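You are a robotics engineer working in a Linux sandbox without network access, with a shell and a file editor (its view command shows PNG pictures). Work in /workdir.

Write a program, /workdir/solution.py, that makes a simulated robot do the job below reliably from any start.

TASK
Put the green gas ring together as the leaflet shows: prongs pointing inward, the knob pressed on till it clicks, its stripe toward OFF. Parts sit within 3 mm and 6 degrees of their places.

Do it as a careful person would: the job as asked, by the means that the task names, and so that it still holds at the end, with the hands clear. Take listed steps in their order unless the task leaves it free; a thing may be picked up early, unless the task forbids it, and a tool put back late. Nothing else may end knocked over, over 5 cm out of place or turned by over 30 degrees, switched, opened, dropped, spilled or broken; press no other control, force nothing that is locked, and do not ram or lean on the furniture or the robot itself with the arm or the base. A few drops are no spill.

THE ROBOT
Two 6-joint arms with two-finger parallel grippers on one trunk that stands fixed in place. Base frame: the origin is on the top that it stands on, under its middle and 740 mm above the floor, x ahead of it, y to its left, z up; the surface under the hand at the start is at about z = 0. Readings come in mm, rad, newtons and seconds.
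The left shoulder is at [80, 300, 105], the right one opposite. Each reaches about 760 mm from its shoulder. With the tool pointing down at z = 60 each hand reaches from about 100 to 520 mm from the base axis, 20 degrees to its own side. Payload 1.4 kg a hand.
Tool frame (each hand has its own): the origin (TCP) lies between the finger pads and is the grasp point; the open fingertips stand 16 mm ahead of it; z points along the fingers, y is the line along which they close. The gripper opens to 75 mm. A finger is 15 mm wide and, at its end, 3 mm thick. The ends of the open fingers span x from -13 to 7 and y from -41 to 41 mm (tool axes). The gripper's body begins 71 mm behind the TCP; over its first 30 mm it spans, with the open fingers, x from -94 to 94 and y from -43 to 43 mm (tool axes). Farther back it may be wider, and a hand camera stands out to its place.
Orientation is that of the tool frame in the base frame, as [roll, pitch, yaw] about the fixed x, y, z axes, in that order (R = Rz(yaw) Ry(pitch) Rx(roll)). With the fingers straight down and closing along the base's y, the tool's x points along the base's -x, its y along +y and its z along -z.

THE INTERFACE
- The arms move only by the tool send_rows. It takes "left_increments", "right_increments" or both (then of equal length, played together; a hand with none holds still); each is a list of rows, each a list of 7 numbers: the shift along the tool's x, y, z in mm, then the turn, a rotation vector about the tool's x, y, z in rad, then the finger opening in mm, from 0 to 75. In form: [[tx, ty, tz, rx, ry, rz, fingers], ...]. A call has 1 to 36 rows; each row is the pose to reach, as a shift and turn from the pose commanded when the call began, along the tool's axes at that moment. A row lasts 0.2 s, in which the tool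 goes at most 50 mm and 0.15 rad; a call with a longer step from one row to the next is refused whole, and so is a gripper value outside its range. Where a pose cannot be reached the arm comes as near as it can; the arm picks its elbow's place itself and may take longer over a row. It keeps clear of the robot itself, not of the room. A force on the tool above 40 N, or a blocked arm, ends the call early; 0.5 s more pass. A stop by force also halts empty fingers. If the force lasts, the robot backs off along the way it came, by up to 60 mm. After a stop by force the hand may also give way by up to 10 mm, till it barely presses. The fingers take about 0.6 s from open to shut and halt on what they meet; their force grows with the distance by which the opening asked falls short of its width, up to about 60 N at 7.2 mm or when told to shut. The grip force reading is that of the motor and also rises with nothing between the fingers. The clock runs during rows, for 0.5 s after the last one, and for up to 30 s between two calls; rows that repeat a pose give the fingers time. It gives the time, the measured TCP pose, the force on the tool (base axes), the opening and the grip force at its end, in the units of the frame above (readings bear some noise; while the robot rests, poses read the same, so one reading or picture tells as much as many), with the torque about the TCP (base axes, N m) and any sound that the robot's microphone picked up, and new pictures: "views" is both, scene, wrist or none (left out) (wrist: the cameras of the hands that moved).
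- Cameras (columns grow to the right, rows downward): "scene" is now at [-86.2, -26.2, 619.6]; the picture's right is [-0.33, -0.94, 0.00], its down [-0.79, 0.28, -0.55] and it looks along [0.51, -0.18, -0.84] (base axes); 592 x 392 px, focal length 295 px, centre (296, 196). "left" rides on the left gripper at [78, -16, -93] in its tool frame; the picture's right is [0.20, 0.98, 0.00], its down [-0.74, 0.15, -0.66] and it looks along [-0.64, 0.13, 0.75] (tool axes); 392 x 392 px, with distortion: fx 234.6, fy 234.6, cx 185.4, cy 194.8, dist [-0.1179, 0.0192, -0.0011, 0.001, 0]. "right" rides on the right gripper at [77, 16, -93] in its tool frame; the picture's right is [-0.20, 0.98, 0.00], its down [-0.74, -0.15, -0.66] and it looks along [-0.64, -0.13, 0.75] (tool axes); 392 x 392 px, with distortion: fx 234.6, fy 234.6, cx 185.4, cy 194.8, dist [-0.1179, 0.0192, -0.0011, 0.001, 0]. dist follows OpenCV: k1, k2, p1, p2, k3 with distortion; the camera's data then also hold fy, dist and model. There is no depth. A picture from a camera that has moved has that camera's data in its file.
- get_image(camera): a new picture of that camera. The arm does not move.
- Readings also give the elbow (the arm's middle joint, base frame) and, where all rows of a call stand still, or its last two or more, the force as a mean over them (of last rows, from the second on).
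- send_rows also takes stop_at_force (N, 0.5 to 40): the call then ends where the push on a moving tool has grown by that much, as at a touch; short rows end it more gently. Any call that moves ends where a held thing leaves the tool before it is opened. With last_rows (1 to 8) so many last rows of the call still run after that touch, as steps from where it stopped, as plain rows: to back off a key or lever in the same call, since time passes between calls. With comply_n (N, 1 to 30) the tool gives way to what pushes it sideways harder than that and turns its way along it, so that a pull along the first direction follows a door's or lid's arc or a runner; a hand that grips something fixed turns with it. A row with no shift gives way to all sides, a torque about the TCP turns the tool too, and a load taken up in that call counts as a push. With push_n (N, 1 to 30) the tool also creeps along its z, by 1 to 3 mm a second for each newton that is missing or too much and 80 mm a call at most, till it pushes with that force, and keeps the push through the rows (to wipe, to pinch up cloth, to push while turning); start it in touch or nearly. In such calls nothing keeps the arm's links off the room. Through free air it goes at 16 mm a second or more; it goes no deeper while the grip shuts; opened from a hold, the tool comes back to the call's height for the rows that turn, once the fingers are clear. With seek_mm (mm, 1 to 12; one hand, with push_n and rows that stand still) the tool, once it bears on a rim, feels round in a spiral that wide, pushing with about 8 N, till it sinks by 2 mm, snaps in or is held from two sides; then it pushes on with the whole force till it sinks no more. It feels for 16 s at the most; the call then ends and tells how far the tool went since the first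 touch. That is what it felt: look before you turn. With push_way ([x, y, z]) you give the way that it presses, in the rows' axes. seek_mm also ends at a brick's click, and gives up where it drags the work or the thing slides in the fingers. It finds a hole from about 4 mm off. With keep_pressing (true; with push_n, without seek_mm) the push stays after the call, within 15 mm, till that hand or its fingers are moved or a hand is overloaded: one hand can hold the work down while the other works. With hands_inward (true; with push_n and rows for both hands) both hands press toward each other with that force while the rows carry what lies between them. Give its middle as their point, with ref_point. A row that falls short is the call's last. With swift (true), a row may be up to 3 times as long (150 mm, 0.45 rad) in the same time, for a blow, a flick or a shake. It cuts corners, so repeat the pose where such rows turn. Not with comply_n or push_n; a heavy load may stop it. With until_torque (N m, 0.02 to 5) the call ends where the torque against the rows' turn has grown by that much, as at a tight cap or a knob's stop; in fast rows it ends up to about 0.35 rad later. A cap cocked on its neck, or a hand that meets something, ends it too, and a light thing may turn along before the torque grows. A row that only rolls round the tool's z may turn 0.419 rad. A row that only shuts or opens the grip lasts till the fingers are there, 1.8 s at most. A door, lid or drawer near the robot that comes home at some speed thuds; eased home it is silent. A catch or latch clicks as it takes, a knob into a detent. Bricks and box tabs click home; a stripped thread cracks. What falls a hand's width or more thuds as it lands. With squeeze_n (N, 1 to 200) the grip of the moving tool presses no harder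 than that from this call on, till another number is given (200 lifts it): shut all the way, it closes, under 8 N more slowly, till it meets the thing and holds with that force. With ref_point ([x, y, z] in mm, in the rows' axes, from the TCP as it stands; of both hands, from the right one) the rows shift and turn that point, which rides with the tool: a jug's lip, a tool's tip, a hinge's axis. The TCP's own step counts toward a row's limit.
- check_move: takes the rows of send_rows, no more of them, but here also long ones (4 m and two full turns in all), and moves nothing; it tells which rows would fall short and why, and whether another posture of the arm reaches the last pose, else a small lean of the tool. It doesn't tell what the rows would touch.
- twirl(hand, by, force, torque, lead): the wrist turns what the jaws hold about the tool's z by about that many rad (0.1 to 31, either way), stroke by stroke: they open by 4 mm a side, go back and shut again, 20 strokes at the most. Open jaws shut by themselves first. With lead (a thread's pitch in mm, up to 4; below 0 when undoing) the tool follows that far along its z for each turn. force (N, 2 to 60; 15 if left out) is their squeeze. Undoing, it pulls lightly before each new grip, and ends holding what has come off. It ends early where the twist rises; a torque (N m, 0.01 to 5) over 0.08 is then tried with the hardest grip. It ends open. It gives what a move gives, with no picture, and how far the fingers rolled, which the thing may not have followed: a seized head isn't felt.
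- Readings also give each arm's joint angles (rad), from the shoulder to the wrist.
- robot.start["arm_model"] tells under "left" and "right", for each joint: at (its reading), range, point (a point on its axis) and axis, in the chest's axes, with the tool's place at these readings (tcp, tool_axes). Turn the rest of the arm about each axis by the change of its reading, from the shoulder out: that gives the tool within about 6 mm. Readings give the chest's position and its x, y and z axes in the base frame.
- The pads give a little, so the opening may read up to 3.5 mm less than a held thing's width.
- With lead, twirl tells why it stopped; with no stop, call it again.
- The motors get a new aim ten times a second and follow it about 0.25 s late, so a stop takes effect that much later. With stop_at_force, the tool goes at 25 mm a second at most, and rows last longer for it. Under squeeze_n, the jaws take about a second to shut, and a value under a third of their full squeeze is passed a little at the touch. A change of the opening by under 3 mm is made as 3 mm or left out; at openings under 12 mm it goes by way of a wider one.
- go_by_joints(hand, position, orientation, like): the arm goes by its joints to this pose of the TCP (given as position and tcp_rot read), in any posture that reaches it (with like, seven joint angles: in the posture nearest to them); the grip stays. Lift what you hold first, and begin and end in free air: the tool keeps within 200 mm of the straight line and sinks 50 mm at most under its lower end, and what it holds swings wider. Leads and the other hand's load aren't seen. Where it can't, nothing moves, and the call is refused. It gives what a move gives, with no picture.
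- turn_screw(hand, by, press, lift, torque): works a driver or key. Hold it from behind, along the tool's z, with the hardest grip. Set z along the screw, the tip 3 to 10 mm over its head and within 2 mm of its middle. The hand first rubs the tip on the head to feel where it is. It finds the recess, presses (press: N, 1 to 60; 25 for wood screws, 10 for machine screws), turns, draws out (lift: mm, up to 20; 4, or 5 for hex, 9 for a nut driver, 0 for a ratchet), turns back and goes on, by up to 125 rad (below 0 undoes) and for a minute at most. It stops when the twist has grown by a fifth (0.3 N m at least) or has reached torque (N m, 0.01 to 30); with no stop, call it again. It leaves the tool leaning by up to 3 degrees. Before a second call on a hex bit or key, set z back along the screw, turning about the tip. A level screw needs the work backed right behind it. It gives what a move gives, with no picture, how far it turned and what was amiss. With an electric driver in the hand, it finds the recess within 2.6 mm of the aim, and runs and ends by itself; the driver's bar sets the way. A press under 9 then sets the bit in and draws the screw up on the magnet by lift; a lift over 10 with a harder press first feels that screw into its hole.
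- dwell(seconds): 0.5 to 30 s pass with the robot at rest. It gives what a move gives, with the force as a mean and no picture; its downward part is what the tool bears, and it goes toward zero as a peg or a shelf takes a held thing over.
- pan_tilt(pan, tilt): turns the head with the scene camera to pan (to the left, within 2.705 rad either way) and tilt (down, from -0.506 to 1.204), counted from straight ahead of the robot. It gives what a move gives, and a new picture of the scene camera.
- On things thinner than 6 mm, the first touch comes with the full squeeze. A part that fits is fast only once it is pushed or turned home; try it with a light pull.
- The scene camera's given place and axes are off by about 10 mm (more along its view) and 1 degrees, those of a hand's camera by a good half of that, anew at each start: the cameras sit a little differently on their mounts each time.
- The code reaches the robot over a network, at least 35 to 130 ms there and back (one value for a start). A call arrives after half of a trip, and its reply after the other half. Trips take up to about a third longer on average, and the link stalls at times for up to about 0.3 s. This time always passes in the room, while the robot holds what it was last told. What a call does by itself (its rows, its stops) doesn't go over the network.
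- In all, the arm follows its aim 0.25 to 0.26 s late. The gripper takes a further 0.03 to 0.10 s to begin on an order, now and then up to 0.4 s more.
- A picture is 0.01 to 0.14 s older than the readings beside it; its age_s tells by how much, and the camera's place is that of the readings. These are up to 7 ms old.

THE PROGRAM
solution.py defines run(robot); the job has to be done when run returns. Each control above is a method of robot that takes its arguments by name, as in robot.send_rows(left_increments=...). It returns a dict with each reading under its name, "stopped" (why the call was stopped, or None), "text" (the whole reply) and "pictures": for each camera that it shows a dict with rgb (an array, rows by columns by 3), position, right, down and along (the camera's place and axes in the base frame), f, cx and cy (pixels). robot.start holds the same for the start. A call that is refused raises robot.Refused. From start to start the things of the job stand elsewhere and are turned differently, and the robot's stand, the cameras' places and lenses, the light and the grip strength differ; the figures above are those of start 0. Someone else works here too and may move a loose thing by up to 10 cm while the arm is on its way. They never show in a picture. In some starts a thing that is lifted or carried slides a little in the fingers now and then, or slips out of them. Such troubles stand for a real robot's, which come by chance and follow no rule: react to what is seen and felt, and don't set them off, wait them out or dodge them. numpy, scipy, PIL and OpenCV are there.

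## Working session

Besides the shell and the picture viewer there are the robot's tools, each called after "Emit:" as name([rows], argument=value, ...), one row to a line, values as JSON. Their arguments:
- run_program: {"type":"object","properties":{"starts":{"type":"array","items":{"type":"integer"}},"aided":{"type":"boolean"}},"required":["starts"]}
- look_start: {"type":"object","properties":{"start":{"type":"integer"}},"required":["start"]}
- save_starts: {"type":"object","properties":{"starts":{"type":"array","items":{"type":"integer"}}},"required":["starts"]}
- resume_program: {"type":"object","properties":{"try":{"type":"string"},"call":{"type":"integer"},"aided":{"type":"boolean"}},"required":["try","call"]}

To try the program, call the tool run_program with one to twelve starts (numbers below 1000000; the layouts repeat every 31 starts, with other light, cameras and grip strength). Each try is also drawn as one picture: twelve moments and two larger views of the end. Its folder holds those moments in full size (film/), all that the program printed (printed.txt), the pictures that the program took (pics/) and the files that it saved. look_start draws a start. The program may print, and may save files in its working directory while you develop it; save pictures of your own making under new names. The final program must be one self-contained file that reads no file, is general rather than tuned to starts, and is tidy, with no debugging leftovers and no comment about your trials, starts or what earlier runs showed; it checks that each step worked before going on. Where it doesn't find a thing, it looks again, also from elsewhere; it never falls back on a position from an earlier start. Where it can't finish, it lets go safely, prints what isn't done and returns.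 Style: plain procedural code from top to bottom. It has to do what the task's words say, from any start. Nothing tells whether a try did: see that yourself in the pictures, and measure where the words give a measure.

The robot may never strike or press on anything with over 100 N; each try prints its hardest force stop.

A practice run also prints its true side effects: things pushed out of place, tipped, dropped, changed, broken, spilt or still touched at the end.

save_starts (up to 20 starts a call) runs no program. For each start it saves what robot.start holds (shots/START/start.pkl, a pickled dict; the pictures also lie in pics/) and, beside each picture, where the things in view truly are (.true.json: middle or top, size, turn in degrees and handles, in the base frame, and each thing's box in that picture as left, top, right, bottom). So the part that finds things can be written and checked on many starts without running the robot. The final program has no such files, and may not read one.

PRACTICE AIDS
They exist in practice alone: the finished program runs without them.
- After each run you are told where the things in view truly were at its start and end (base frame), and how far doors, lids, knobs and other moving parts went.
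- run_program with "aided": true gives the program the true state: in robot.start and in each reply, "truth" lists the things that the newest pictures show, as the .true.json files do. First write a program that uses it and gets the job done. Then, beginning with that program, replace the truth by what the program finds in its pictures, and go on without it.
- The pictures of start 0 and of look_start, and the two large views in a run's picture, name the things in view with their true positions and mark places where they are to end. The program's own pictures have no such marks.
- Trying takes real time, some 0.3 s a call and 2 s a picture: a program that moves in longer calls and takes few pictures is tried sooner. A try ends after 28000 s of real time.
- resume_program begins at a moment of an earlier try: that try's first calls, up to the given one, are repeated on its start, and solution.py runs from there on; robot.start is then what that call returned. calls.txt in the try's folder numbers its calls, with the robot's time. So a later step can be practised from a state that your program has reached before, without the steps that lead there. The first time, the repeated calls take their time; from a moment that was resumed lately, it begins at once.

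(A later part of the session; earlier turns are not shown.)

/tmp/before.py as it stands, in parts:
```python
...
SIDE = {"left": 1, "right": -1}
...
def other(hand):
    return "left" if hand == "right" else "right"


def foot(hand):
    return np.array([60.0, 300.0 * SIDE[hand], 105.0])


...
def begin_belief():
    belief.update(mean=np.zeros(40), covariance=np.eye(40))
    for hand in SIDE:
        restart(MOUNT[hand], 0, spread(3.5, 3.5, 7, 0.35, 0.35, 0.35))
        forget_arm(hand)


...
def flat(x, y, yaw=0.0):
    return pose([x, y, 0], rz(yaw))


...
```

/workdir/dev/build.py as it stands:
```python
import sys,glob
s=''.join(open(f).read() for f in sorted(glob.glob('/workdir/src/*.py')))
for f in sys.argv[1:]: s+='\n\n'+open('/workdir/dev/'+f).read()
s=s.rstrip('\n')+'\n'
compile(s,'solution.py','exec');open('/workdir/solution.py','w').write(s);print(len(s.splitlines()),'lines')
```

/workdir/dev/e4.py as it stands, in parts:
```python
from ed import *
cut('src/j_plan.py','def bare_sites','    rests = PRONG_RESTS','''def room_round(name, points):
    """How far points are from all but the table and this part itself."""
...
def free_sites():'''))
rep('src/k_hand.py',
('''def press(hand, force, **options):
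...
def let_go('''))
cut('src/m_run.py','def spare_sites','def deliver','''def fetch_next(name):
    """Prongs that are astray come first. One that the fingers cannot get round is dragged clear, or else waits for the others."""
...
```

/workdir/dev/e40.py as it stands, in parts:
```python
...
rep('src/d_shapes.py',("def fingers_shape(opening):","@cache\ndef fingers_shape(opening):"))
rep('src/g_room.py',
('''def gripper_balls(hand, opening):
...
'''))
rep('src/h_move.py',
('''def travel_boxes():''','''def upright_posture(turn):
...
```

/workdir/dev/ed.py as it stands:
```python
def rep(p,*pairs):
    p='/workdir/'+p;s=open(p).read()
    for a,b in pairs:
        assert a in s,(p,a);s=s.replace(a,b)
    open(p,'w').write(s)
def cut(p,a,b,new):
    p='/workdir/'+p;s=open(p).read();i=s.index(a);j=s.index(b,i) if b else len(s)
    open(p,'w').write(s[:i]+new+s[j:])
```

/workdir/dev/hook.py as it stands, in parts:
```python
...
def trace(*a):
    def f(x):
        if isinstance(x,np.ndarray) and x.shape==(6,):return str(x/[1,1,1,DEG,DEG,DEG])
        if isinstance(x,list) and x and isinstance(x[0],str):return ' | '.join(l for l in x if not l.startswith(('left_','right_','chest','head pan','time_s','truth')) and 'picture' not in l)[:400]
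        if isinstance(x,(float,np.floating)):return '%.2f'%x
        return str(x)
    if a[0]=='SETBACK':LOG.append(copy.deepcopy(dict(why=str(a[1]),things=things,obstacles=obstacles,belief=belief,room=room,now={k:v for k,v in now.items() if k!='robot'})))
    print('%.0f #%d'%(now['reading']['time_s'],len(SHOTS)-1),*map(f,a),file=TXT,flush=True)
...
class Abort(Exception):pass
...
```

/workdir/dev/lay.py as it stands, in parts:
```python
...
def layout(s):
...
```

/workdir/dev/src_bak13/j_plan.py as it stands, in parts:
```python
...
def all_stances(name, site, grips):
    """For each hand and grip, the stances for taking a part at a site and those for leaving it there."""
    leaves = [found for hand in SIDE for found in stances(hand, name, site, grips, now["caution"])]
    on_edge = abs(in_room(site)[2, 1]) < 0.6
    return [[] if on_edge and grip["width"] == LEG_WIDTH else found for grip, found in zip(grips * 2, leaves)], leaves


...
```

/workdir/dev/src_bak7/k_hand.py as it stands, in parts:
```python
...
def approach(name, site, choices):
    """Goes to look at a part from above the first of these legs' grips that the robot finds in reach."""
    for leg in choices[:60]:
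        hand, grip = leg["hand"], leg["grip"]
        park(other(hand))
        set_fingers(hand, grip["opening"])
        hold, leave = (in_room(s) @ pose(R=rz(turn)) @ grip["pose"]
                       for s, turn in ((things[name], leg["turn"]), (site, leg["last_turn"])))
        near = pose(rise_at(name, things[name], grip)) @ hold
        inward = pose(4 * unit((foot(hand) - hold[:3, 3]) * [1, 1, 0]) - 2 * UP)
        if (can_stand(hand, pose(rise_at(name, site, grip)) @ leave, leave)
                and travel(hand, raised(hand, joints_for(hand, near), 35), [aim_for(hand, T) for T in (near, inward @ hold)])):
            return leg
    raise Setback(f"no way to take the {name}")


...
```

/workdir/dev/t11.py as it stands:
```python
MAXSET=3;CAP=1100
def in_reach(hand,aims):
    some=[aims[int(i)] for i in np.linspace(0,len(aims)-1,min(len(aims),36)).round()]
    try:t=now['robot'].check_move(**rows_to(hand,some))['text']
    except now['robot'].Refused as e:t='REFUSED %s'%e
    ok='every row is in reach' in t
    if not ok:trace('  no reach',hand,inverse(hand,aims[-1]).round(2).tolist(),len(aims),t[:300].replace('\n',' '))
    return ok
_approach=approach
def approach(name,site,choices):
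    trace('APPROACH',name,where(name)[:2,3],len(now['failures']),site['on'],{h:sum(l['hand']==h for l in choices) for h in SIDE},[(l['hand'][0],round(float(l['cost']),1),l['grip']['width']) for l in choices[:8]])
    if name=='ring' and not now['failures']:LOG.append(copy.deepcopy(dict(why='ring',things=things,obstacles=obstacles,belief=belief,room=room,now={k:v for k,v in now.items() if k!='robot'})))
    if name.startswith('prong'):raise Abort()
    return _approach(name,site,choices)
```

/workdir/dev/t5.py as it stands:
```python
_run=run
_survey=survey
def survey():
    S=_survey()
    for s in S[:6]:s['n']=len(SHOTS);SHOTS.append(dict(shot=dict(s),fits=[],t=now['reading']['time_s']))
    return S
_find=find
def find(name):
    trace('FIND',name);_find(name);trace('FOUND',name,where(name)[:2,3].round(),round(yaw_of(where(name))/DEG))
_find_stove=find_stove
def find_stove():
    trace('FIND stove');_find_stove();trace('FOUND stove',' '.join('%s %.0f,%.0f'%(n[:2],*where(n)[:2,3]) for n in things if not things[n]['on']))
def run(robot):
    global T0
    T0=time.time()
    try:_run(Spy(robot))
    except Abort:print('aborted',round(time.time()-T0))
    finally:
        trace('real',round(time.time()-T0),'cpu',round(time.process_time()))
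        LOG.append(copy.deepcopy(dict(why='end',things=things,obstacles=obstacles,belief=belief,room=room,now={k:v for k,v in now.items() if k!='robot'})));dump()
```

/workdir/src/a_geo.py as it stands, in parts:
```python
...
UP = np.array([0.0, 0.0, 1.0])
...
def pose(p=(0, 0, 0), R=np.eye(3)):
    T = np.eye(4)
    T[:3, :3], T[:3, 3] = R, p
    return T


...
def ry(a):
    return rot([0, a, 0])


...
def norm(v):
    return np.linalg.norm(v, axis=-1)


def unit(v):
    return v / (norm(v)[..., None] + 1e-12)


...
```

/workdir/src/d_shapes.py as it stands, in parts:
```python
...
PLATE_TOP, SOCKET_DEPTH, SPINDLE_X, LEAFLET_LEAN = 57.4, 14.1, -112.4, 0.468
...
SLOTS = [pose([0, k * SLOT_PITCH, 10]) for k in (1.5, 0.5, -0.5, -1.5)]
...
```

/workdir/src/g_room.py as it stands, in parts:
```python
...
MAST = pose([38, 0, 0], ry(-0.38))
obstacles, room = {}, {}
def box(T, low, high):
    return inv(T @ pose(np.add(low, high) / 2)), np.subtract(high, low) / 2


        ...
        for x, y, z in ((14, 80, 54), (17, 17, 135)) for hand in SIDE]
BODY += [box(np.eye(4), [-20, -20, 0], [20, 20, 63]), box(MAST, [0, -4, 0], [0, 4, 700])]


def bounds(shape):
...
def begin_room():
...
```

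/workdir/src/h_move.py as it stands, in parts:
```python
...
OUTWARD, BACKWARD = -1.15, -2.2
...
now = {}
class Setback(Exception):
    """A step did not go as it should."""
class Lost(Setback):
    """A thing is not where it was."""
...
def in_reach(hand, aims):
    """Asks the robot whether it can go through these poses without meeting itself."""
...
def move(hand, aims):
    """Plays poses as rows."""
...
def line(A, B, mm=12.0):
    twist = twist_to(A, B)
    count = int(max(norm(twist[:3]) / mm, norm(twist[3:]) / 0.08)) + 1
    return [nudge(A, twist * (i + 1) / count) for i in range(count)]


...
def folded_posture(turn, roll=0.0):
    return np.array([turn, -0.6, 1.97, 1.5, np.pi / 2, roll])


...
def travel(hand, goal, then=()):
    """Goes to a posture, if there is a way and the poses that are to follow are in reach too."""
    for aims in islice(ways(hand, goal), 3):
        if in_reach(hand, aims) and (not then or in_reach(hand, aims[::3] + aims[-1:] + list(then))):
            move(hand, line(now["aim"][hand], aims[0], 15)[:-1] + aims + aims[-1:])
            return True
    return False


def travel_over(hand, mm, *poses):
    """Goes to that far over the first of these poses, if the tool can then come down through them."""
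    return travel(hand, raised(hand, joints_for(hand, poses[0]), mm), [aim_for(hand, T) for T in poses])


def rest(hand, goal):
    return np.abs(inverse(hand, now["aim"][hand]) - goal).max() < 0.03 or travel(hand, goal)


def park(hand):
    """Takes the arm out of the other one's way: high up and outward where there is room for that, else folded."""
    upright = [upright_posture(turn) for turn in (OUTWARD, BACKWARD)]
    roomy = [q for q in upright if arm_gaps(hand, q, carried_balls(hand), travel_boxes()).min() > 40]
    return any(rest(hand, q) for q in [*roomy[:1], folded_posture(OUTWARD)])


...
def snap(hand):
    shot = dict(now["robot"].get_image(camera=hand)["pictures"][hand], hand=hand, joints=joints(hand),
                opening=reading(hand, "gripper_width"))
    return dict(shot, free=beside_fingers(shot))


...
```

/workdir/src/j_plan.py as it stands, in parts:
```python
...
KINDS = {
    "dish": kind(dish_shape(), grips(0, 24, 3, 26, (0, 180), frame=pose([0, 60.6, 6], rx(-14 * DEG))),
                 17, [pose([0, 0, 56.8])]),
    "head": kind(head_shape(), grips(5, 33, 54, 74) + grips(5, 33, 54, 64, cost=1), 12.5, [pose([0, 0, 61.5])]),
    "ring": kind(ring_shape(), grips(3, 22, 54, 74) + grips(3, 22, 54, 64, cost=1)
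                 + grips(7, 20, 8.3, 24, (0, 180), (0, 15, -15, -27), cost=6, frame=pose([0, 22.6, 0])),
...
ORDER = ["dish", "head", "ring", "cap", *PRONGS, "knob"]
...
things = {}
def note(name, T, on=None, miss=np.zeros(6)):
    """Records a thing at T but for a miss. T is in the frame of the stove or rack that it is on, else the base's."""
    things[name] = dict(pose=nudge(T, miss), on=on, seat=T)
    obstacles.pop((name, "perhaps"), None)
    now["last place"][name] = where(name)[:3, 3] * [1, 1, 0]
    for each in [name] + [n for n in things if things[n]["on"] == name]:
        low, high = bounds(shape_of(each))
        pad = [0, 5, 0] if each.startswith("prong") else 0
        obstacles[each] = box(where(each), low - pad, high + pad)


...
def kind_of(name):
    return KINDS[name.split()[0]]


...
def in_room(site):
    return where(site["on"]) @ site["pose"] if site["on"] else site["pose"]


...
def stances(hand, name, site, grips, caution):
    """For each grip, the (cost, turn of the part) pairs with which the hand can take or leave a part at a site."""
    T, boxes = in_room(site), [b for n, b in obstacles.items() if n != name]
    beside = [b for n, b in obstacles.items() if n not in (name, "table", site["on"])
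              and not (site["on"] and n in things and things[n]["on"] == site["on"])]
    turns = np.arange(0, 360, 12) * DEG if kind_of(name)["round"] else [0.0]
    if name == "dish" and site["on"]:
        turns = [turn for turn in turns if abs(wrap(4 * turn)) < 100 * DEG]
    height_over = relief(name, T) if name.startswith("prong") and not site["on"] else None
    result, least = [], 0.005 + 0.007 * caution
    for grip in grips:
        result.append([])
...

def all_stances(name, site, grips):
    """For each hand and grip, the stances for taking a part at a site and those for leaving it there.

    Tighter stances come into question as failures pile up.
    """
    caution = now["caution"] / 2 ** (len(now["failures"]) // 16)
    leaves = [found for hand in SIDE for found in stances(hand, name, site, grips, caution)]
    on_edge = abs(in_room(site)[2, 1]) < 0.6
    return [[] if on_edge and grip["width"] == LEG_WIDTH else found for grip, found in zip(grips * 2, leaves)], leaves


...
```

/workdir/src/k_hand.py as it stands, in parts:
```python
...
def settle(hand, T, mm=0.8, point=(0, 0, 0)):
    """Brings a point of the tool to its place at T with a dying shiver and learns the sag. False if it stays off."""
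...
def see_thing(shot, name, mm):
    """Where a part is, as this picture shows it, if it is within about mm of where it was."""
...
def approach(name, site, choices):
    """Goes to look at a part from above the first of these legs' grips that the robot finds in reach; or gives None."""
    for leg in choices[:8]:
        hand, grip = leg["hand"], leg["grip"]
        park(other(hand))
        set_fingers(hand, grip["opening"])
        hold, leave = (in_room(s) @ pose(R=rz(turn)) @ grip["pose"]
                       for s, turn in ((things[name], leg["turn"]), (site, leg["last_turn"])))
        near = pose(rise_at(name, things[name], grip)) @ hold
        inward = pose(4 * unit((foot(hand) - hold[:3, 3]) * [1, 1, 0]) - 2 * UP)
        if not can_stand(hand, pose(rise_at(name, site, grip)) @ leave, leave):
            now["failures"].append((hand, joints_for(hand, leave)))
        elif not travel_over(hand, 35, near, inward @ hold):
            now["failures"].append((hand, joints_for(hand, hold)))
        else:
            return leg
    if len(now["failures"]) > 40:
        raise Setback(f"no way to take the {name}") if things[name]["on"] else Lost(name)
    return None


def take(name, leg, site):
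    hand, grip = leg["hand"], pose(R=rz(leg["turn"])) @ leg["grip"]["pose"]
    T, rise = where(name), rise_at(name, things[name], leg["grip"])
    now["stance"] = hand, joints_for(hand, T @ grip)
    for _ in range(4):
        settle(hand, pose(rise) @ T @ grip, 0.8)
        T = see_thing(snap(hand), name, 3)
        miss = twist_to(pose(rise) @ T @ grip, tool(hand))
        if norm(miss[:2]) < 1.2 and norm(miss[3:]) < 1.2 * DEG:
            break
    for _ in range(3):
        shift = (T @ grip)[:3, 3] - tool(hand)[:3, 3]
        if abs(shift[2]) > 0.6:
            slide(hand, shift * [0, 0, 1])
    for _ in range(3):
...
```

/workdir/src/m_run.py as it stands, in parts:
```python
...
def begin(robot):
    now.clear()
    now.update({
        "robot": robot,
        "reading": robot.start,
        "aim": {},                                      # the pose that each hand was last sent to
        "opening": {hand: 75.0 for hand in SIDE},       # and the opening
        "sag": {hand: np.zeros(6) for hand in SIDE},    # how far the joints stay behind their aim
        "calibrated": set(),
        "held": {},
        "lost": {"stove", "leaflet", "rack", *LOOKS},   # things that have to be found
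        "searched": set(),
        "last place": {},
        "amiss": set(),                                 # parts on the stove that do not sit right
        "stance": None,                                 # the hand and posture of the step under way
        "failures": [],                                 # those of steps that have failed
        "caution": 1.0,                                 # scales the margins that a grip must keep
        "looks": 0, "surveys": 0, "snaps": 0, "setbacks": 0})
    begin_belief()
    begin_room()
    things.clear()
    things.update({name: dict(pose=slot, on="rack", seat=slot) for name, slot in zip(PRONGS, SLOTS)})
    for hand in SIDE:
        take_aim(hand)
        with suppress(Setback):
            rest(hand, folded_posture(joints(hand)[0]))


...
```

View /workdir/v/b.png

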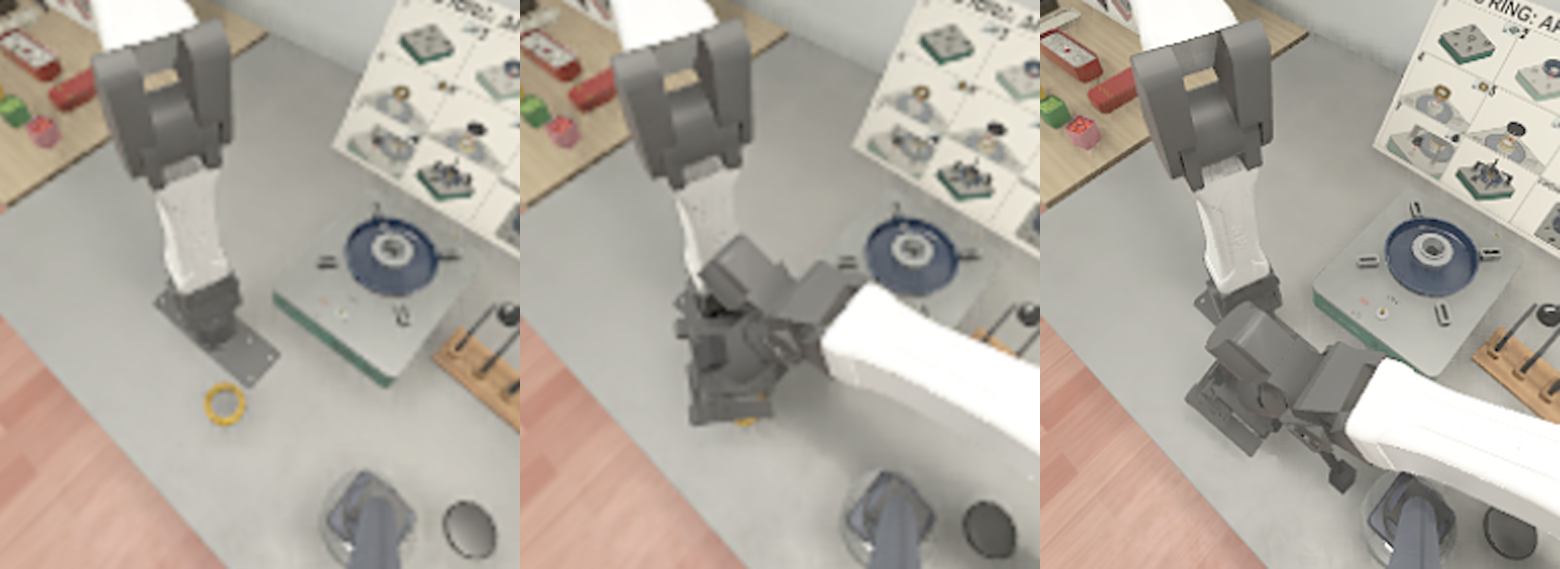

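```bash
cd /workdir/dev; python3 - <<'E'
from ed import rep
rep('src/j_plan.py',('''    """For each hand and grip, the stances for taking a part at a site and those for leaving it there.

    Tighter stances come into question as failures pile up.
    """
    caution = now["caution"] / 2 ** (len(now["failures"]) // 16)
    leaves = [found for hand in SIDE for found in stances(hand, name, site, grips, caution)]
''','''    """For each hand and grip, the stances for taking a part at a site and those for leaving it there."""
    leaves = [found for hand in SIDE for found in stances(hand, name, site, grips, wariness())]
'''),
('''def all_stances(name, site, grips):''','''def wariness():
    """The caution with which grips are chosen: tighter ones come into question as failures pile up."""
    return now["caution"] / 2 ** (len(now["failures"]) // 16)


def all_stances(name, site, grips):'''),
('''    T, boxes = in_room(site), [b for n, b in obstacles.items() if n != name]
''','''    T, boxes = in_room(site), [b for n, b in obstacles.items() if n != name] + [SHOULDER[other(hand)]]
'''))
rep('src/g_room.py',('''box(MAST, [0, -4, 0], [0, 4, 700])]
''','''box(MAST, [0, -4, 0], [0, 4, 700])]
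SHOULDER = {hand: box(flat(*foot(hand)[:2]), [-56, -62, 70], [56, 62, 400]) for hand in SIDE}
'''))
rep('src/k_hand.py',('''        raise Setback(f"no way to take the {name}") if things[name]["on"] else Lost(name)
''','''        raise Setback(f"no way to take the {name}")
'''),
('''    """Goes to look at a part from above the first of these legs' grips that the robot finds in reach; or gives None."""
''','''    """Goes to look at a part from above the first of these legs' grips that the robot finds in reach.

    If there is none it gives None, after a closer look at a loose part, which may lie a little off its supposed place.
    """
'''),
('''        inward = pose(4 * unit((foot(hand) - hold[:3, 3]) * [1, 1, 0]) - 2 * UP)
''','''        inward = pose(wariness() * (4 * unit((foot(hand) - hold[:3, 3]) * [1, 1, 0]) - 2 * UP))
'''),
('''            return leg
    if len(now["failures"]) > 40:
''','''            return leg
    if not things[name]["on"] and hand in now["calibrated"] and travel_over(hand, 35, near):
        see_thing(snap(hand), name, 5)
    if len(now["failures"]) > 40:
'''),
('''        settle(hand, pose(rise) @ T @ grip, 0.8)
''','''        if not settle(hand, pose(rise) @ T @ grip, 0.8):
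            raise Setback(f"something keeps the hand off the {name}")
'''))
rep('src/h_move.py',('''            move(hand, line(now["aim"][hand], aims[0], 15)[:-1] + aims + aims[-1:])
            return True
    return False
''','''            now["way in"][hand] = aims
            move(hand, line(now["aim"][hand], aims[0], 15)[:-1] + aims + aims[-1:])
            return True
    return False


def back_out(hand):
    """Takes an empty hand back along the way by which it came."""
    way = now["way in"].pop(hand, None)
    if not way or hand in now["held"] or norm((way[-1] - now["aim"][hand])[:3, 3]) > 80:
        return False
    aims = line(now["aim"][hand], way[-1]) + way[::-1]
    if not in_reach(hand, aims):
        return False
    move(hand, aims + aims[-1:])
    return True
'''),
('''    return any(rest(hand, q) for q in [*roomy[:1], folded_posture(OUTWARD)])
''','''    return any(rest(hand, q) for q in [*roomy[:1], folded_posture(OUTWARD)]) or (back_out(hand) and park(hand))
'''))
rep('src/m_run.py',('''        "sag": {hand''','''        "way in": {},                                   # the poses through which it last travelled
        "sag": {hand'''))
E
cat lay.py | head -40; grep -l "range(31)" *.py; sed -n 1,30p ../tab.py; nproc
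```

```text
from v0 import *
import json,sys
NM={'gas ring body':'stove','enamel drip dish':'dish','burner head':'head','brass flame ring':'ring','burner cap':'cap','gas ring knob':'knob','support rack':'rack'}
def truths(s):
    out=[]
    for f in glob.glob(f'/workdir/shots/{s}/**/*.true.json',recursive=True):
        j=json.load(open(f));out+=j['things'] if isinstance(j,dict) else j
    return out
def layout(s):
    L={};tr=truths(s)
    for t in tr:
        if t['name'] in NM: L[NM[t['name']]]=flat(*t['centre'][:2],(t['yaw']+90)*DEG)
    L['stove']=L['stove']@pose([8,0,0])
    if 'rack' not in L:
        P=[t for t in tr if 'prong' in t['name']];c=np.unique([t['centre'] for t in P],axis=0).mean(0)
        L['rack']=flat(*c[:2],(P[0]['yaw']+180)*DEG)@pose([-20,0,0])
    for t in tr:
        if t['name']=='leaflet':
            T=flat(*t['centre'][:2],(t['yaw']+90)*DEG)@pose([-96,0,0])
            if abs(apply(inv(L['stove']),T[:3,3])[1])<250:L['leaflet']=T
    return L
if __name__=='__main__':
  def looks_free(p,r):return True
  import v0;v0.looks_free=looks_free
  for s in map(int,sys.argv[1:]):
    L=layout(s);begin_belief();begin_room();things.clear();t0=time.time()
    for n,T in L.items():
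        if n!='leaflet':note(n,T)
    obstacles['leaflet']=box(L.get('leaflet',L['stove']@pose([140,0,0]))@pose(R=ry(LEAFLET_LEAN)),[0,-210,-50],[100,210,297])
    for k in range(4):note(f'prong {k}',SLOTS[k],'rack')
    txt=[];todo=[f'prong {k}' for k in range(4)]
    for n in ['dish','head','ring','cap']+['prong']*4+['knob']:
        if n=='prong':n,goal=next_prong(todo);todo.remove(n)
        else:goal=free_seats(n)[0]
        if n not in things:continue
        t=''
        for it in range(4):
            site,lg=plan(n,goal)
            if not lg:t+='FAIL';note(n,goal['pose'],'stove');break
            g=lg[0]['grip'];t+='%s%+d%s(%.0f)'%(lg[0]['hand'][0],-np.arcsin(g['pose'][2,0])/DEG,'' if g['opening']==kind_of(n)['grips'][0]['opening'] else '*',lg[0]['cost']-5);note(n,site['pose'],site['on'])
de3.py
fi1.py
z4.py
import json,pickle,numpy as np
for s in range(34):
    T={}
    for c in ['scene','left','right']:
        for t in json.load(open(f'shots/{s}/pics/000_{c}.true.json'))['things']:
            T[(t['name'],tuple(t['centre']))]=t
    d=pickle.load(open(f'shots/{s}/start.pkl','rb'))
    print('==',s,d['left_position'],d['right_position'],d['text'].split('\n')[-1], d['pictures']['scene']['position'],d['pictures']['scene']['f'],d['pictures']['left']['f'])
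    o=[]
    for k,t in sorted(T.items()):
        if any(w in t['name'] for w in ['gas','burner','flame','dish','prong','rack','leaflet']):
            o.append(f"{t['name'].split()[-1]} {[int(x) for x in t['centre']]} {int(t['yaw'])} {[int(x) for x in t['size']]}")
    print('   '+'; '.join(o))
2
```

```bash
cd /workdir/dev; cat > q73.py <<'E'
exec(open('v0.py').read())
import json,sys
src=open('lay.py').read();exec(src[src.index('NM='):src.index("if __name__")])
REAL=dict(SHOULDER);FAR={h:box(flat(5000,5000),[-1]*3,[1]*3) for h in SIDE}
for s in range(int(sys.argv[1]),31,2):
    L=layout(s);begin_belief();begin_room();things.clear();now.update({'failures':[],'caution':1.,'last place':{},'amiss':set()})
    for n,T in L.items():
        if n!='leaflet':note(n,T)
    obstacles['leaflet']=box(L.get('leaflet',L['stove']@pose([140,0,0]))@pose(R=ry(LEAFLET_LEAN)),[0,-210,-50],[100,210,297])
    for k in range(4):note(f'prong {k}',SLOTS[k],'rack')
    out=[]
    sites=[(n,things[n]) for n in ORDER if n in things]+[(n,dict(pose=T,on='stove')) for n in ('dish','cap','knob','prong') for T in KINDS[n]['seats']]
    for n,site in sites:
        p=in_room(site)[:3,3]
        for h in SIDE:
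            if norm((p-foot(other(h)))[:2])>230:continue
            G=kind_of(n)['grips'];c=[]
            for S in (FAR,REAL):
                SHOULDER.update(S);c.append(min([f[0][0]+g['cost'] for f,g in zip(stances(h,n,site,G,1),G) if f],default=np.inf))
            if c[1]>c[0]+0.5:
                o=min([f[0][0]+g['cost'] for f,g in zip(stances(other(h),n,site,G,1),G) if f],default=np.inf)
                out.append('%s@%s %s %.1f->%.1f (own %.1f) %s'%(n,site['on'],h,*c,o,(p-foot(other(h)))[:2].round()))
    print(s,out,[n for n in ORDER if n not in things],flush=True)
E
(OMP_NUM_THREADS=1 python3 q73.py 0 > /tmp/a.txt 2>&1 & OMP_NUM_THREADS=1 python3 q73.py 1 > /tmp/b.txt 2>&1; wait); sort -n /tmp/a.txt /tmp/b.txt
```

```text
0 [] []
1 [] []
2 [] ['ring']
3 ['ring@None right 8.5->inf (own 2.5) [100.  -2.]'] []
4 [] []
5 [] []
6 [] []
7 ['head@None right 2.3->2.9 (own 1.1) [ 84. -92.]'] []
8 ['knob@None left 3.1->5.4 (own 1.5) [94. 82.]'] []
9 [] []
10 [] []
11 [] []
12 ['knob@None left 5.4->6.3 (own 3.6) [102.  86.]'] []
13 [] []
14 [] []
15 [] []
16 [] []
17 [] []
18 [] []
19 [] []
20 ['ring@None right 13.0->14.1 (own 3.1) [-69. -88.]'] []
21 [] []
22 [] []
23 [] []
24 ['knob@stove right 6.4->inf (own 1.9) [100. -40.]'] []
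25 ['prong@stove right 6.9->inf (own 1.1) [155.   3.]'] []
26 [] []
27 [] []
28 [] []
29 [] []
30 [] []
```

```bash
cd /workdir/dev; cat >> t11.py <<'E'
MAXSET=4;CAP=900
_back_out=back_out
def back_out(hand):
    r=_back_out(hand);trace('BACK OUT',hand,r);return r
_approach2=approach
def approach(name,site,choices):
    if name=='cap':raise Abort()
    return _approach2(name,site,choices)
E
python3 build.py hook.py t5.py t11.py
```

```text
2593 lines
```

Emit:
run_program(starts=[330,392,144,454])

```text
start 330: the program ran to its end; ended at 404 s after 199 calls; force stops 0; side effects: none; picture: runs/038_start330/film.png
truly, at the start (base frame, mm): gas ring body middle [276.0, 165.0, 37.0], turned -90.0 degrees; enamel drip dish middle [367.0, 375.0, 10.0], turned -177.0 degrees; burner head middle [141.0, 420.0, 16.0], turned 132.0 degrees; brass flame ring middle [-9.0, 212.0, 7.0], turned -119.0 degrees; burner cap middle [73.0, -92.0, 8.0], turned -72.0 degrees; iron pot prong middle [275.0, 22.0, 44.0], turned 174.0 degrees; iron pot prong middle [271.0, -18.0, 44.0], turned 174.0 degrees; iron pot prong middle [267.0, -58.0, 44.0], turned 174.0 degrees; iron pot prong middle [264.0, -98.0, 44.0], turned 174.0 degrees; gas ring knob middle [355.0, -7.0, 14.0], turned 51.0 degrees; wooden plunger middle [320.0, -335.0, 29.0], turned -90.0 degrees; leaflet middle [557.0, 182.0, 133.0], turned -91.0 degrees; drain plate middle [225.0, -335.0, 6.0], turned -90.0 degrees; leaflet middle [519.0, -535.0, 133.0], turned -90.0 degrees; press bar middle [330.0, -535.0, 7.0], turned -90.0 degrees; rubber buffer middle [147.0, -305.0, 8.0], turned 90.0 degrees
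truly, at the end (base frame, mm): gas ring body middle [276.0, 165.0, 37.0], turned -90.0 degrees; enamel drip dish middle [284.0, 165.0, 66.0], turned 112.0 degrees; burner head middle [284.0, 165.0, 77.0], turned 144.0 degrees; brass flame ring middle [283.0, 165.0, 93.0], turned 70.0 degrees; burner cap middle [73.0, -92.0, 8.0], turned -72.0 degrees; iron pot prong middle [275.0, 22.0, 44.0], turned 174.0 degrees; iron pot prong middle [271.0, -18.0, 44.0], turned 174.0 degrees; iron pot prong middle [267.0, -58.0, 44.0], turned 174.0 degrees; iron pot prong middle [264.0, -98.0, 44.0], turned 174.0 degrees; gas ring knob middle [355.0, -7.0, 14.0], turned 51.0 degrees; support rack middle [249.0, -36.0, 12.0], turned -96.0 degrees; leaflet middle [557.0, 182.0, 133.0], turned -91.0 degrees; tofu press base middle [205.0, -535.0, 67.0], turned -90.0 degrees; long side board middle [285.0, -702.0, 40.0], turned -180.0 degrees; press bar middle [330.0, -535.0, 7.0], turned -90.0 degrees; long side board middle [285.0, -744.0, 40.0], turned -180.0 degrees
aborted 483

start 392: the program ran to its end; ended at 387 s after 196 calls; force stops 0; side effects: none; picture: runs/038_start392/film.png
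truly, at the start (base frame, mm): gas ring body middle [276.0, 165.0, 37.0], turned -90.0 degrees; enamel drip dish middle [367.0, 375.0, 10.0], turned -177.0 degrees; burner head middle [141.0, 420.0, 16.0], turned 132.0 degrees; brass flame ring middle [-9.0, 212.0, 7.0], turned -119.0 degrees; burner cap middle [73.0, -92.0, 8.0], turned -72.0 degrees; iron pot prong middle [275.0, 22.0, 44.0], turned 174.0 degrees; iron pot prong middle [271.0, -18.0, 44.0], turned 174.0 degrees; iron pot prong middle [267.0, -58.0, 44.0], turned 174.0 degrees; iron pot prong middle [264.0, -98.0, 44.0], turned 174.0 degrees; gas ring knob middle [355.0, -7.0, 14.0], turned 51.0 degrees; wooden plunger middle [320.0, -335.0, 29.0], turned -90.0 degrees; leaflet middle [557.0, 182.0, 133.0], turned -91.0 degrees; drain plate middle [225.0, -335.0, 6.0], turned -90.0 degrees; leaflet middle [519.0, -535.0, 133.0], turned -90.0 degrees; press bar middle [330.0, -535.0, 7.0], turned -90.0 degrees; rubber buffer middle [147.0, -305.0, 8.0], turned 90.0 degrees
truly, at the end (base frame, mm): gas ring body middle [276.0, 165.0, 37.0], turned -90.0 degrees; enamel drip dish middle [284.0, 164.0, 66.0], turned 113.0 degrees; burner head middle [284.0, 165.0, 77.0], turned 145.0 degrees; brass flame ring middle [284.0, 165.0, 93.0], turned 72.0 degrees; burner cap middle [73.0, -92.0, 8.0], turned -72.0 degrees; iron pot prong middle [275.0, 22.0, 44.0], turned 174.0 degrees; iron pot prong middle [271.0, -18.0, 44.0], turned 174.0 degrees; iron pot prong middle [267.0, -58.0, 44.0], turned 174.0 degrees; iron pot prong middle [264.0, -98.0, 44.0], turned 174.0 degrees; gas ring knob middle [355.0, -7.0, 14.0], turned 51.0 degrees; support rack middle [249.0, -36.0, 12.0], turned -96.0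 degrees; leaflet middle [557.0, 182.0, 133.0], turned -91.0 degrees; tofu press base middle [205.0, -535.0, 67.0], turned -90.0 degrees; long side board middle [285.0, -702.0, 40.0], turned -180.0 degrees; press bar middle [330.0, -535.0, 7.0], turned -90.0 degrees; long side board middle [285.0, -744.0, 40.0], turned -180.0 degrees
aborted 481

start 144: the program ran to its end; ended at 405 s after 201 calls; force stops 0; side effects: none; picture: runs/038_start144/film.png
truly, at the start (base frame, mm): gas ring body middle [276.0, 165.0, 37.0], turned -90.0 degrees; enamel drip dish middle [367.0, 375.0, 10.0], turned -177.0 degrees; burner head middle [141.0, 420.0, 16.0], turned 132.0 degrees; brass flame ring middle [-9.0, 212.0, 7.0], turned -119.0 degrees; burner cap middle [73.0, -92.0, 8.0], turned -72.0 degrees; iron pot prong middle [275.0, 22.0, 44.0], turned 174.0 degrees; iron pot prong middle [271.0, -18.0, 44.0], turned 174.0 degrees; iron pot prong middle [267.0, -58.0, 44.0], turned 174.0 degrees; iron pot prong middle [264.0, -98.0, 44.0], turned 174.0 degrees; gas ring knob middle [355.0, -7.0, 14.0], turned 51.0 degrees; wooden plunger middle [320.0, -335.0, 29.0], turned -90.0 degrees; leaflet middle [557.0, 182.0, 133.0], turned -91.0 degrees; drain plate middle [225.0, -335.0, 6.0], turned -90.0 degrees; leaflet middle [519.0, -535.0, 133.0], turned -90.0 degrees; press bar middle [330.0, -535.0, 7.0], turned -90.0 degrees; rubber buffer middle [147.0, -305.0, 8.0], turned 90.0 degrees
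truly, at the end (base frame, mm): gas ring body middle [276.0, 165.0, 37.0], turned -90.0 degrees; enamel drip dish middle [284.0, 165.0, 66.0], turned 112.0 degrees; burner head middle [284.0, 165.0, 77.0], turned 159.0 degrees; brass flame ring middle [284.0, 164.0, 93.0], turned 71.0 degrees; burner cap middle [73.0, -92.0, 8.0], turned -72.0 degrees; iron pot prong middle [275.0, 22.0, 44.0], turned 174.0 degrees; iron pot prong middle [271.0, -18.0, 44.0], turned 174.0 degrees; iron pot prong middle [267.0, -58.0, 44.0], turned 174.0 degrees; iron pot prong middle [264.0, -98.0, 44.0], turned 174.0 degrees; gas ring knob middle [355.0, -7.0, 14.0], turned 51.0 degrees; support rack middle [249.0, -36.0, 12.0], turned -96.0 degrees; leaflet middle [557.0, 182.0, 133.0], turned -91.0 degrees; tofu press base middle [205.0, -535.0, 67.0], turned -90.0 degrees; long side board middle [285.0, -702.0, 40.0], turned -180.0 degrees; press bar middle [330.0, -535.0, 7.0], turned -90.0 degrees; long side board middle [285.0, -744.0, 40.0], turned -180.0 degrees
aborted 511

start 454: the program ran to its end; ended at 399 s after 195 calls; force stops 0; side effects: none; picture: runs/038_start454/film.png
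truly, at the start (base frame, mm): gas ring body middle [276.0, 165.0, 37.0], turned -90.0 degrees; enamel drip dish middle [367.0, 375.0, 10.0], turned -177.0 degrees; burner head middle [141.0, 420.0, 16.0], turned 132.0 degrees; brass flame ring middle [-9.0, 212.0, 7.0], turned -119.0 degrees; burner cap middle [73.0, -92.0, 8.0], turned -72.0 degrees; iron pot prong middle [275.0, 22.0, 44.0], turned 174.0 degrees; iron pot prong middle [271.0, -18.0, 44.0], turned 174.0 degrees; iron pot prong middle [267.0, -58.0, 44.0], turned 174.0 degrees; iron pot prong middle [264.0, -98.0, 44.0], turned 174.0 degrees; gas ring knob middle [355.0, -7.0, 14.0], turned 51.0 degrees; wooden plunger middle [320.0, -335.0, 29.0], turned -90.0 degrees; leaflet middle [557.0, 182.0, 133.0], turned -91.0 degrees; drain plate middle [225.0, -335.0, 6.0], turned -90.0 degrees; leaflet middle [519.0, -535.0, 133.0], turned -90.0 degrees; press bar middle [330.0, -535.0, 7.0], turned -90.0 degrees; rubber buffer middle [147.0, -305.0, 8.0], turned 90.0 degrees
truly, at the end (base frame, mm): gas ring body middle [276.0, 165.0, 37.0], turned -90.0 degrees; enamel drip dish middle [284.0, 165.0, 66.0], turned 112.0 degrees; burner head middle [284.0, 165.0, 77.0], turned 144.0 degrees; brass flame ring middle [284.0, 165.0, 93.0], turned -156.0 degrees; burner cap middle [73.0, -92.0, 8.0], turned -72.0 degrees; iron pot prong middle [275.0, 22.0, 44.0], turned 174.0 degrees; iron pot prong middle [271.0, -18.0, 44.0], turned 174.0 degrees; iron pot prong middle [267.0, -58.0, 44.0], turned 174.0 degrees; iron pot prong middle [264.0, -98.0, 44.0], turned 174.0 degrees; gas ring knob middle [355.0, -7.0, 14.0], turned 51.0 degrees; support rack middle [249.0, -36.0, 12.0], turned -96.0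 degrees; leaflet middle [557.0, 182.0, 133.0], turned -91.0 degrees; tofu press base middle [205.0, -535.0, 67.0], turned -90.0 degrees; long side board middle [285.0, -702.0, 40.0], turned -180.0 degrees; press bar middle [330.0, -535.0, 7.0], turned -90.0 degrees; long side board middle [285.0, -744.0, 40.0], turned -180.0 degrees
aborted 494
```

```bash
cd /workdir; cp dev/final_v1.py solution.py; for s in 330 392 144 454; do echo "=== $s"; grep -c "BACK OUT" runs/038_start$s/trace.txt; awk '/APPROACH ring/{p=1} p' runs/038_start$s/trace.txt | grep -v "  spot\|held\|align\|sink" | cut -c1-210 | awk '/no reach/{n++; if(n%6!=1) next} {print}' | head -34; done
```

```text
=== 330
0
343 #44 APPROACH ring [ -8.64 226.2 ] 0 stove {'left': 14, 'right': 0} [('l', 8.8, 8.3), ('l', 8.9, 8.3), ('l', 9.4, 8.3), ('l', 10.0, 8.3), ('l', 11.8, 8.3), ('l', 12.4, 8.3), ('l', 12.6, 8.3), ('l', 12.6, 8.3
353 #45    fit 1296 0.70 0.69 123 [ 3.57 -8.51  4.1  -0.11 -0.03  0.13]
353 #45 LEG ring left 8.84 -15 8.30 stove [0. 0.]
358 #45      settle [ 0.76  0.32 -0.73] [-0.02  0.01 -0.18  0.06 -0.07  0.03] 0.30
361 #45      settle [ 0.86  0.63 -0.23] [-0.05  0.03 -0.13  0.1  -0.02  0.03] 0.30
365 #45      settle [ 0.13  0.02 -0.37] [-0.08  0.03 -0.08  0.05 -0.04 -0.02] 0.30
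365 #46    fit 1296 0.67 0.66 143 [-0.84 -1.67  4.66 -0.07 -0.03  0.02]
368 #47    fit 1296 0.68 0.67 147 [-0.81 -0.41  4.52 -0.03  0.01 -0.01]
368 #47 grip ring [-0.94  0.26 -0.7  -0.05  0.38 -0.08]
372 #48    fit 1296 0.72 0.71 106 [-1.51 -0.81  0.03 -0.12  0.53 -0.23]
372 #48    fit 1296 0.73 0.72 106 [-1.78 -0.59  0.63 -0.02  0.73 -0.22]
381 #49    fit 10752 0.64 0.63 693 [-0.27 -1.64  0.93 -0.08  0.12 -0.29]
381 #49    fit 1296 0.67 0.67 47 [-0.06 -0.    0.14 -0.08  0.05 -0.01]
381 #49    fit 1296 0.68 0.68 47 [-0.16  0.05  0.37 -0.16  0.2   0.  ]
385 #49      settle [-0.43 -2.23  2.63] [-0.01 -0.12 -0.14  0.1  -0.31  0.04] 0.21
385 #50    fit 10752 0.60 0.58 740 [ 0.32 -2.2   1.04 -0.11 -0.02 -0.3 ]
385 #50    fit 1296 0.59 0.59 73 [-0.01  0.05  0.2   0.17 -0.13 -0.01]
385 #50    fit 1296 0.59 0.59 73 [-0.13  0.24  0.65  0.39 -0.08 -0.03]
390 #50      settle [ 0.21 -1.76  1.8 ] [ 0.07 -0.2  -0.22  0.09 -0.47 -0.04] 0.26
394 #50      settle [ 0.51 -0.56  0.63] [ 0.07 -0.24 -0.24  0.06 -0.52  0.14] 0.26
394 #51    fit 10752 0.58 0.56 736 [ 0.39 -2.07  1.1  -0.09  0.01 -0.45]
394 #51    fit 1296 0.61 0.61 81 [-0.01 -0.04  0.12 -0.01 -0.03 -0.  ]
394 #51    fit 1296 0.61 0.61 81 [-0.07  0.01  0.28  0.12  0.02 -0.02]
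400 #52    fit 10752 0.56 0.55 681 [ 1.14 -1.8   1.06 -0.17 -0.25  0.04]
400 #52    fit 1296 0.74 0.74 69 [-0.09  0.12  0.09  0.05 -0.13  0.04]
400 #52    fit 1296 0.76 0.76 68 [-0.12  0.17  0.19  0.09 -0.23  0.06]
400 #52 after ring [-0.39  0.58  0.24  0.03 -0.14 -0.31]
404 #53    fit 12048 0.58 0.56 1007 [ 0.16 -1.16  1.01  0.17 -0.08 -0.21]
404 #53    fit 1296 0.76 0.75 126 [ 0.33 -0.25  0.05 -0.76 -1.43 -0.  ]
404 #53 placed ring 0.76 126 [ 0.33 -0.25  0.05 -0.76 -1.43 -0.  ]
404 #53 real 483 cpu 106
=== 392
0
333 #45 APPROACH ring [-10.75 219.75] 0 stove {'left': 14, 'right': 0} [('l', 8.8, 8.3), ('l', 8.9, 8.3), ('l', 9.4, 8.3), ('l', 10.2, 8.3), ('l', 11.6, 8.3), ('l', 12.2, 8.3), ('l', 12.4, 8.3), ('l', 12.4, 8.3
344 #46    fit 1296 0.66 0.65 121 [  4.86 -10.43   3.93  -0.09  -0.03   0.18]
344 #46 LEG ring left 8.80 -15 8.30 stove [0. 0.]
348 #46      settle [ 0.89  0.2  -0.79] [-0.06  0.01 -0.17  0.1  -0.09  0.03] 0.30
352 #46      settle [ 0.66  0.08 -0.39] [-0.1  -0.04 -0.09  0.05 -0.03 -0.  ] 0.30
352 #47    fit 1296 0.59 0.59 143 [-1.09 -1.04  4.41 -0.08 -0.02 -0.01]
355 #48    fit 1296 0.67 0.66 147 [-0.58 -0.48  4.37 -0.05  0.02 -0.01]
355 #48 grip ring [-0.12  0.23 -0.44 -0.16  0.24  0.01]
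359 #49    fit 1296 0.70 0.69 106 [-1.49 -0.72 -0.21  0.24  0.49 -0.21]
359 #49    fit 1296 0.70 0.69 106 [-1.65 -0.54  0.18  0.39  0.55 -0.28]
367 #50    fit 10752 0.60 0.59 713 [ 0.17 -2.68  1.59 -0.3   0.06  0.06]
367 #50    fit 1296 0.68 0.68 57 [ 0.01  0.05  0.05  0.26  0.04 -0.03]
367 #50    fit 1296 0.68 0.68 55 [-0.05  0.21  0.3   0.67  0.07 -0.04]
372 #50      settle [-0.52 -2.03  2.9 ] [-0.03 -0.22 -0.17  0.13 -0.28  0.06] 0.20
372 #51    fit 10752 0.59 0.57 755 [ 0.92 -2.8   1.52 -0.29 -0.05 -0.19]
372 #51    fit 1296 0.50 0.50 72 [ 0.05 -0.07  0.11  0.17 -0.08 -0.06]
372 #51    fit 1296 0.46 0.46 68 [ 0.09 -0.14  0.44 -0.09 -0.1  -0.05]
376 #51      settle [-0.28 -1.    0.6 ] [-0.03 -0.31 -0.09  0.06 -0.45  0.07] 0.25
376 #52    fit 10752 0.57 0.55 765 [ 0.86 -2.64  1.18 -0.18 -0.01 -0.25]
376 #52    fit 1296 0.56 0.56 85 [ 0.04 -0.06  0.07 -0.03 -0.1  -0.03]
376 #52    fit 1296 0.57 0.57 86 [ 0.05 -0.04  0.15  0.05 -0.21 -0.06]
384 #53    fit 10752 0.56 0.54 711 [ 1.63 -1.73  0.85  0.02 -0.15 -0.21]
384 #53    fit 1296 0.87 0.87 39 [-0.05 -0.03  0.04 -0.06 -0.07 -0.05]
384 #53    fit 1296 0.87 0.87 38 [-0.06 -0.03  0.07 -0.1  -0.11 -0.06]
384 #53 after ring [ 0.57 -1.09  0.25  0.42 -0.22  0.04]
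387 #54    fit 12048 0.52 0.50 1016 [ 0.47 -1.98  1.4  -0.37 -0.03 -0.32]
387 #54    fit 12048 0.52 0.52 1017 [-0.02 -0.15  0.15 -0.12  0.01 -0.09]
387 #54    fit 1296 0.86 0.86 104 [ 0.53 -0.65 -0.26 -1.04 -1.38  0.  ]
387 #54 placed ring 0.86 104 [ 0.53 -0.65 -0.26 -1.04 -1.38  0.  ]
387 #54 real 481 cpu 96
=== 144
0
350 #47 APPROACH ring [-12.67 219.83] 0 stove {'left': 10, 'right': 0} [('l', 9.0, 8.3), ('l', 9.1, 8.3), ('l', 9.8, 8.3), ('l', 10.4, 8.3), ('l', 15.5, 8.3), ('l', 16.3, 8.3), ('l', 16.5, 8.3), ('l', 18.4, 8.3
361 #48    fit 1296 0.69 0.68 125 [ 1.32 -9.45  3.85 -0.12  0.01  0.12]
361 #48 LEG ring left 8.98 -15 8.30 stove [0. 0.]
365 #48      settle [ 0.19 -0.14 -1.28] [-0.07 -0.26 -0.04  0.06 -0.15  0.02] 0.30
365 #49    fit 1296 0.64 0.63 146 [-1.03 -1.54  3.95 -0.1  -0.04  0.01]
368 #50    fit 1296 0.69 0.69 147 [-0.69 -0.6   4.21 -0.05  0.01 -0.01]
368 #50 grip ring [-1.38 -0.19 -1.01 -0.34  0.26  0.04]
372 #51    fit 1296 0.72 0.71 105 [-1.34  0.07 -0.29  0.82  0.35 -0.12]
372 #51    fit 1296 0.73 0.72 105 [-1.4   0.18 -0.11  1.01  0.22 -0.17]
381 #52    fit 10752 0.62 0.61 706 [ 0.58 -2.05  0.65 -0.19 -0.02 -0.24]
381 #52    fit 1296 0.63 0.63 52 [-0.03 -0.02  0.1   0.01  0.11 -0.01]
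381 #52    fit 1296 0.65 0.65 53 [-0.09  0.06  0.32  0.25  0.31 -0.01]
385 #52      settle [-0.08 -1.18  1.59] [-0.12 -0.27 -0.12  0.14 -0.42 -0.  ] 0.20
385 #53    fit 10752 0.59 0.58 761 [ 0.62 -2.52  0.73 -0.32 -0.03 -0.31]
385 #53    fit 1296 0.64 0.64 74 [ 0.05  0.01  0.18  0.35 -0.05 -0.02]
385 #53    fit 1296 0.65 0.65 74 [ 0.03  0.25  0.67  0.89 -0.31 -0.05]
390 #53      settle [ 0.18 -1.28  0.36] [-0.05 -0.28 -0.12  0.06 -0.52 -0.01] 0.25
394 #53      settle [-0.22  0.32  0.4 ] [-0.09 -0.27 -0.17  0.15 -0.54 -0.04] 0.25
394 #54    fit 10752 0.55 0.54 756 [ 0.56 -2.09  0.69 -0.23  0.02 -0.26]
394 #54    fit 10752 0.55 0.55 756 [ 0.   -0.03  0.05 -0.03  0.01 -0.05]
394 #54    fit 1296 0.75 0.74 80 [ 0.02 -0.03  0.26 -0.16 -0.07 -0.01]
394 #54    fit 1296 0.76 0.76 78 [-0.04  0.05  0.51 -0.19 -0.04 -0.01]
401 #55    fit 10752 0.54 0.53 713 [ 0.94 -2.38  0.23 -0.18  0.03 -0.34]
401 #55    fit 10752 0.55 0.54 713 [-0.    0.02 -0.01  0.02  0.01 -0.03]
401 #55    fit 1296 0.88 0.88 45 [-0.03 -0.04  0.05 -0.1  -0.03 -0.01]
401 #55    fit 1296 0.88 0.88 46 [-0.04 -0.07  0.05 -0.28 -0.02 -0.01]
401 #55 after ring [-0.09  0.04  0.84  0.1   0.05 -0.19]
405 #56    fit 12048 0.52 0.51 1030 [ 0.64 -1.2   0.45  0.1  -0.05 -0.22]
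405 #56    fit 12048 0.52 0.52 1030 [ 0.02  0.11  0.01  0.09 -0.01 -0.05]
405 #56    fit 1296 0.74 0.74 127 [ 0.36  0.03  0.3  -1.23 -1.7   0.  ]
405 #56 placed ring 0.74 127 [ 0.36  0.03  0.3  -1.23 -1.7   0.  ]
405 #56 real 511 cpu 106
=== 454
0
335 #44 APPROACH ring [ -5.4  224.56] 0 stove {'left': 7, 'right': 0} [('l', 9.1, 8.3), ('l', 9.2, 8.3), ('l', 10.4, 8.3), ('l', 10.6, 8.3), ('l', 17.6, 8.3), ('l', 21.3, 8.3), ('l', 24.3, 8.3)]
353 #45    fit 1296 0.66 0.64 120 [  0.46 -11.91   2.42  -0.1   -0.02   0.16]
353 #45 LEG ring left 9.12 -15 8.30 stove [0. 0.]
358 #45      settle [-0.15  0.68  0.46] [ 0.01 -0.26  0.01  0.01 -0.06  0.11] 0.30
358 #46    fit 1296 0.59 0.58 142 [-1.29 -1.37  3.36 -0.09 -0.05  0.01]
362 #47    fit 1296 0.61 0.60 147 [-0.44 -0.87  3.62 -0.07  0.02  0.  ]
362 #47 grip ring [-0.26 -0.89 -1.18 -0.21  0.4   0.12]
366 #48    fit 1296 0.71 0.69 107 [-1.62 -0.71 -0.55  2.06  0.33 -0.43]
366 #48    fit 1296 0.74 0.73 107 [-1.68 -0.5  -0.27  2.71  0.16 -0.63]
371 #49    fit 10752 0.62 0.60 673 [ 2.29  3.66 -0.61  0.26 -0.18  0.09]
371 #49    fit 1296 0.49 0.49 54 [-0.04  0.01 -0.03  0.14  0.04 -0.  ]
371 #49    fit 1296 0.52 0.52 58 [-0.1   0.17 -0.05  0.84 -0.1  -0.06]
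371 #49 SLID ring [-0.1   0.17 -0.05  0.84 -0.1  -0.06]
375 #49      settle [2.24 0.85 2.25] [-0.03 -0.32 -0.09 -0.02  0.23  0.07] 0.22
375 #50    fit 10752 0.56 0.55 711 [ 2.45  2.33 -0.53  0.19 -0.16  0.18]
375 #50    fit 1296 0.54 0.54 79 [ 0.07  0.31  0.57  1.05  0.1  -0.02]
375 #50    fit 1296 0.55 0.55 78 [ 0.13  0.51  0.87  1.6  -0.22 -0.05]
380 #50      settle [ 1.44 -0.52  1.24] [-0.   -0.29 -0.19 -0.06  0.37  0.09] 0.27
384 #50      settle [ 0.69 -1.01  0.88] [-0.01 -0.35 -0.22 -0.16  0.33  0.06] 0.27
388 #50      settle [ 0.37  0.03 -0.19] [-0.01 -0.3  -0.23 -0.17  0.38  0.04] 0.27
388 #51    fit 10752 0.53 0.51 725 [ 2.19  0.99  0.3  -0.28 -0.21 -0.1 ]
388 #51    fit 10752 0.54 0.53 728 [-0.04 -0.16 -0.04 -0.12  0.04 -0.09]
388 #51    fit 1296 0.61 0.60 84 [ 0.09 -0.03  0.27 -0.07 -0.18 -0.02]
388 #51    fit 1296 0.63 0.63 83 [ 0.06 -0.03  0.56 -0.23 -0.01  0.03]
395 #52    fit 10752 0.54 0.53 677 [ 1.66  0.38  0.11 -0.21 -0.14  0.09]
395 #52    fit 10752 0.54 0.54 679 [-0.03 -0.11 -0.04 -0.09  0.03 -0.02]
395 #52    fit 1296 0.77 0.77 54 [ 0.12 -0.3  -0.14 -0.48  0.06 -0.1 ]
395 #52    fit 1296 0.78 0.78 55 [ 0.16 -0.55 -0.42 -1.28  0.37 -0.07]
395 #52 after ring [ 1.08 -0.4   1.38 -0.27 -0.18 -0.3 ]
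399 #53    fit 12048 0.48 0.46 990 [ 1.85  1.65  0.09 -0.08 -0.07 -0.1 ]
399 #53    fit 12048 0.48 0.48 990 [-0.1  -0.1   0.04 -0.09  0.07 -0.04]
399 #53    fit 1296 0.70 0.70 117 [ 0.83  0.    0.02 -1.6  -0.94  0.  ]
399 #53 placed ring 0.70 117 [ 0.83  0.    0.02 -1.6  -0.94  0.  ]
399 #53 real 494 cpu 111
```

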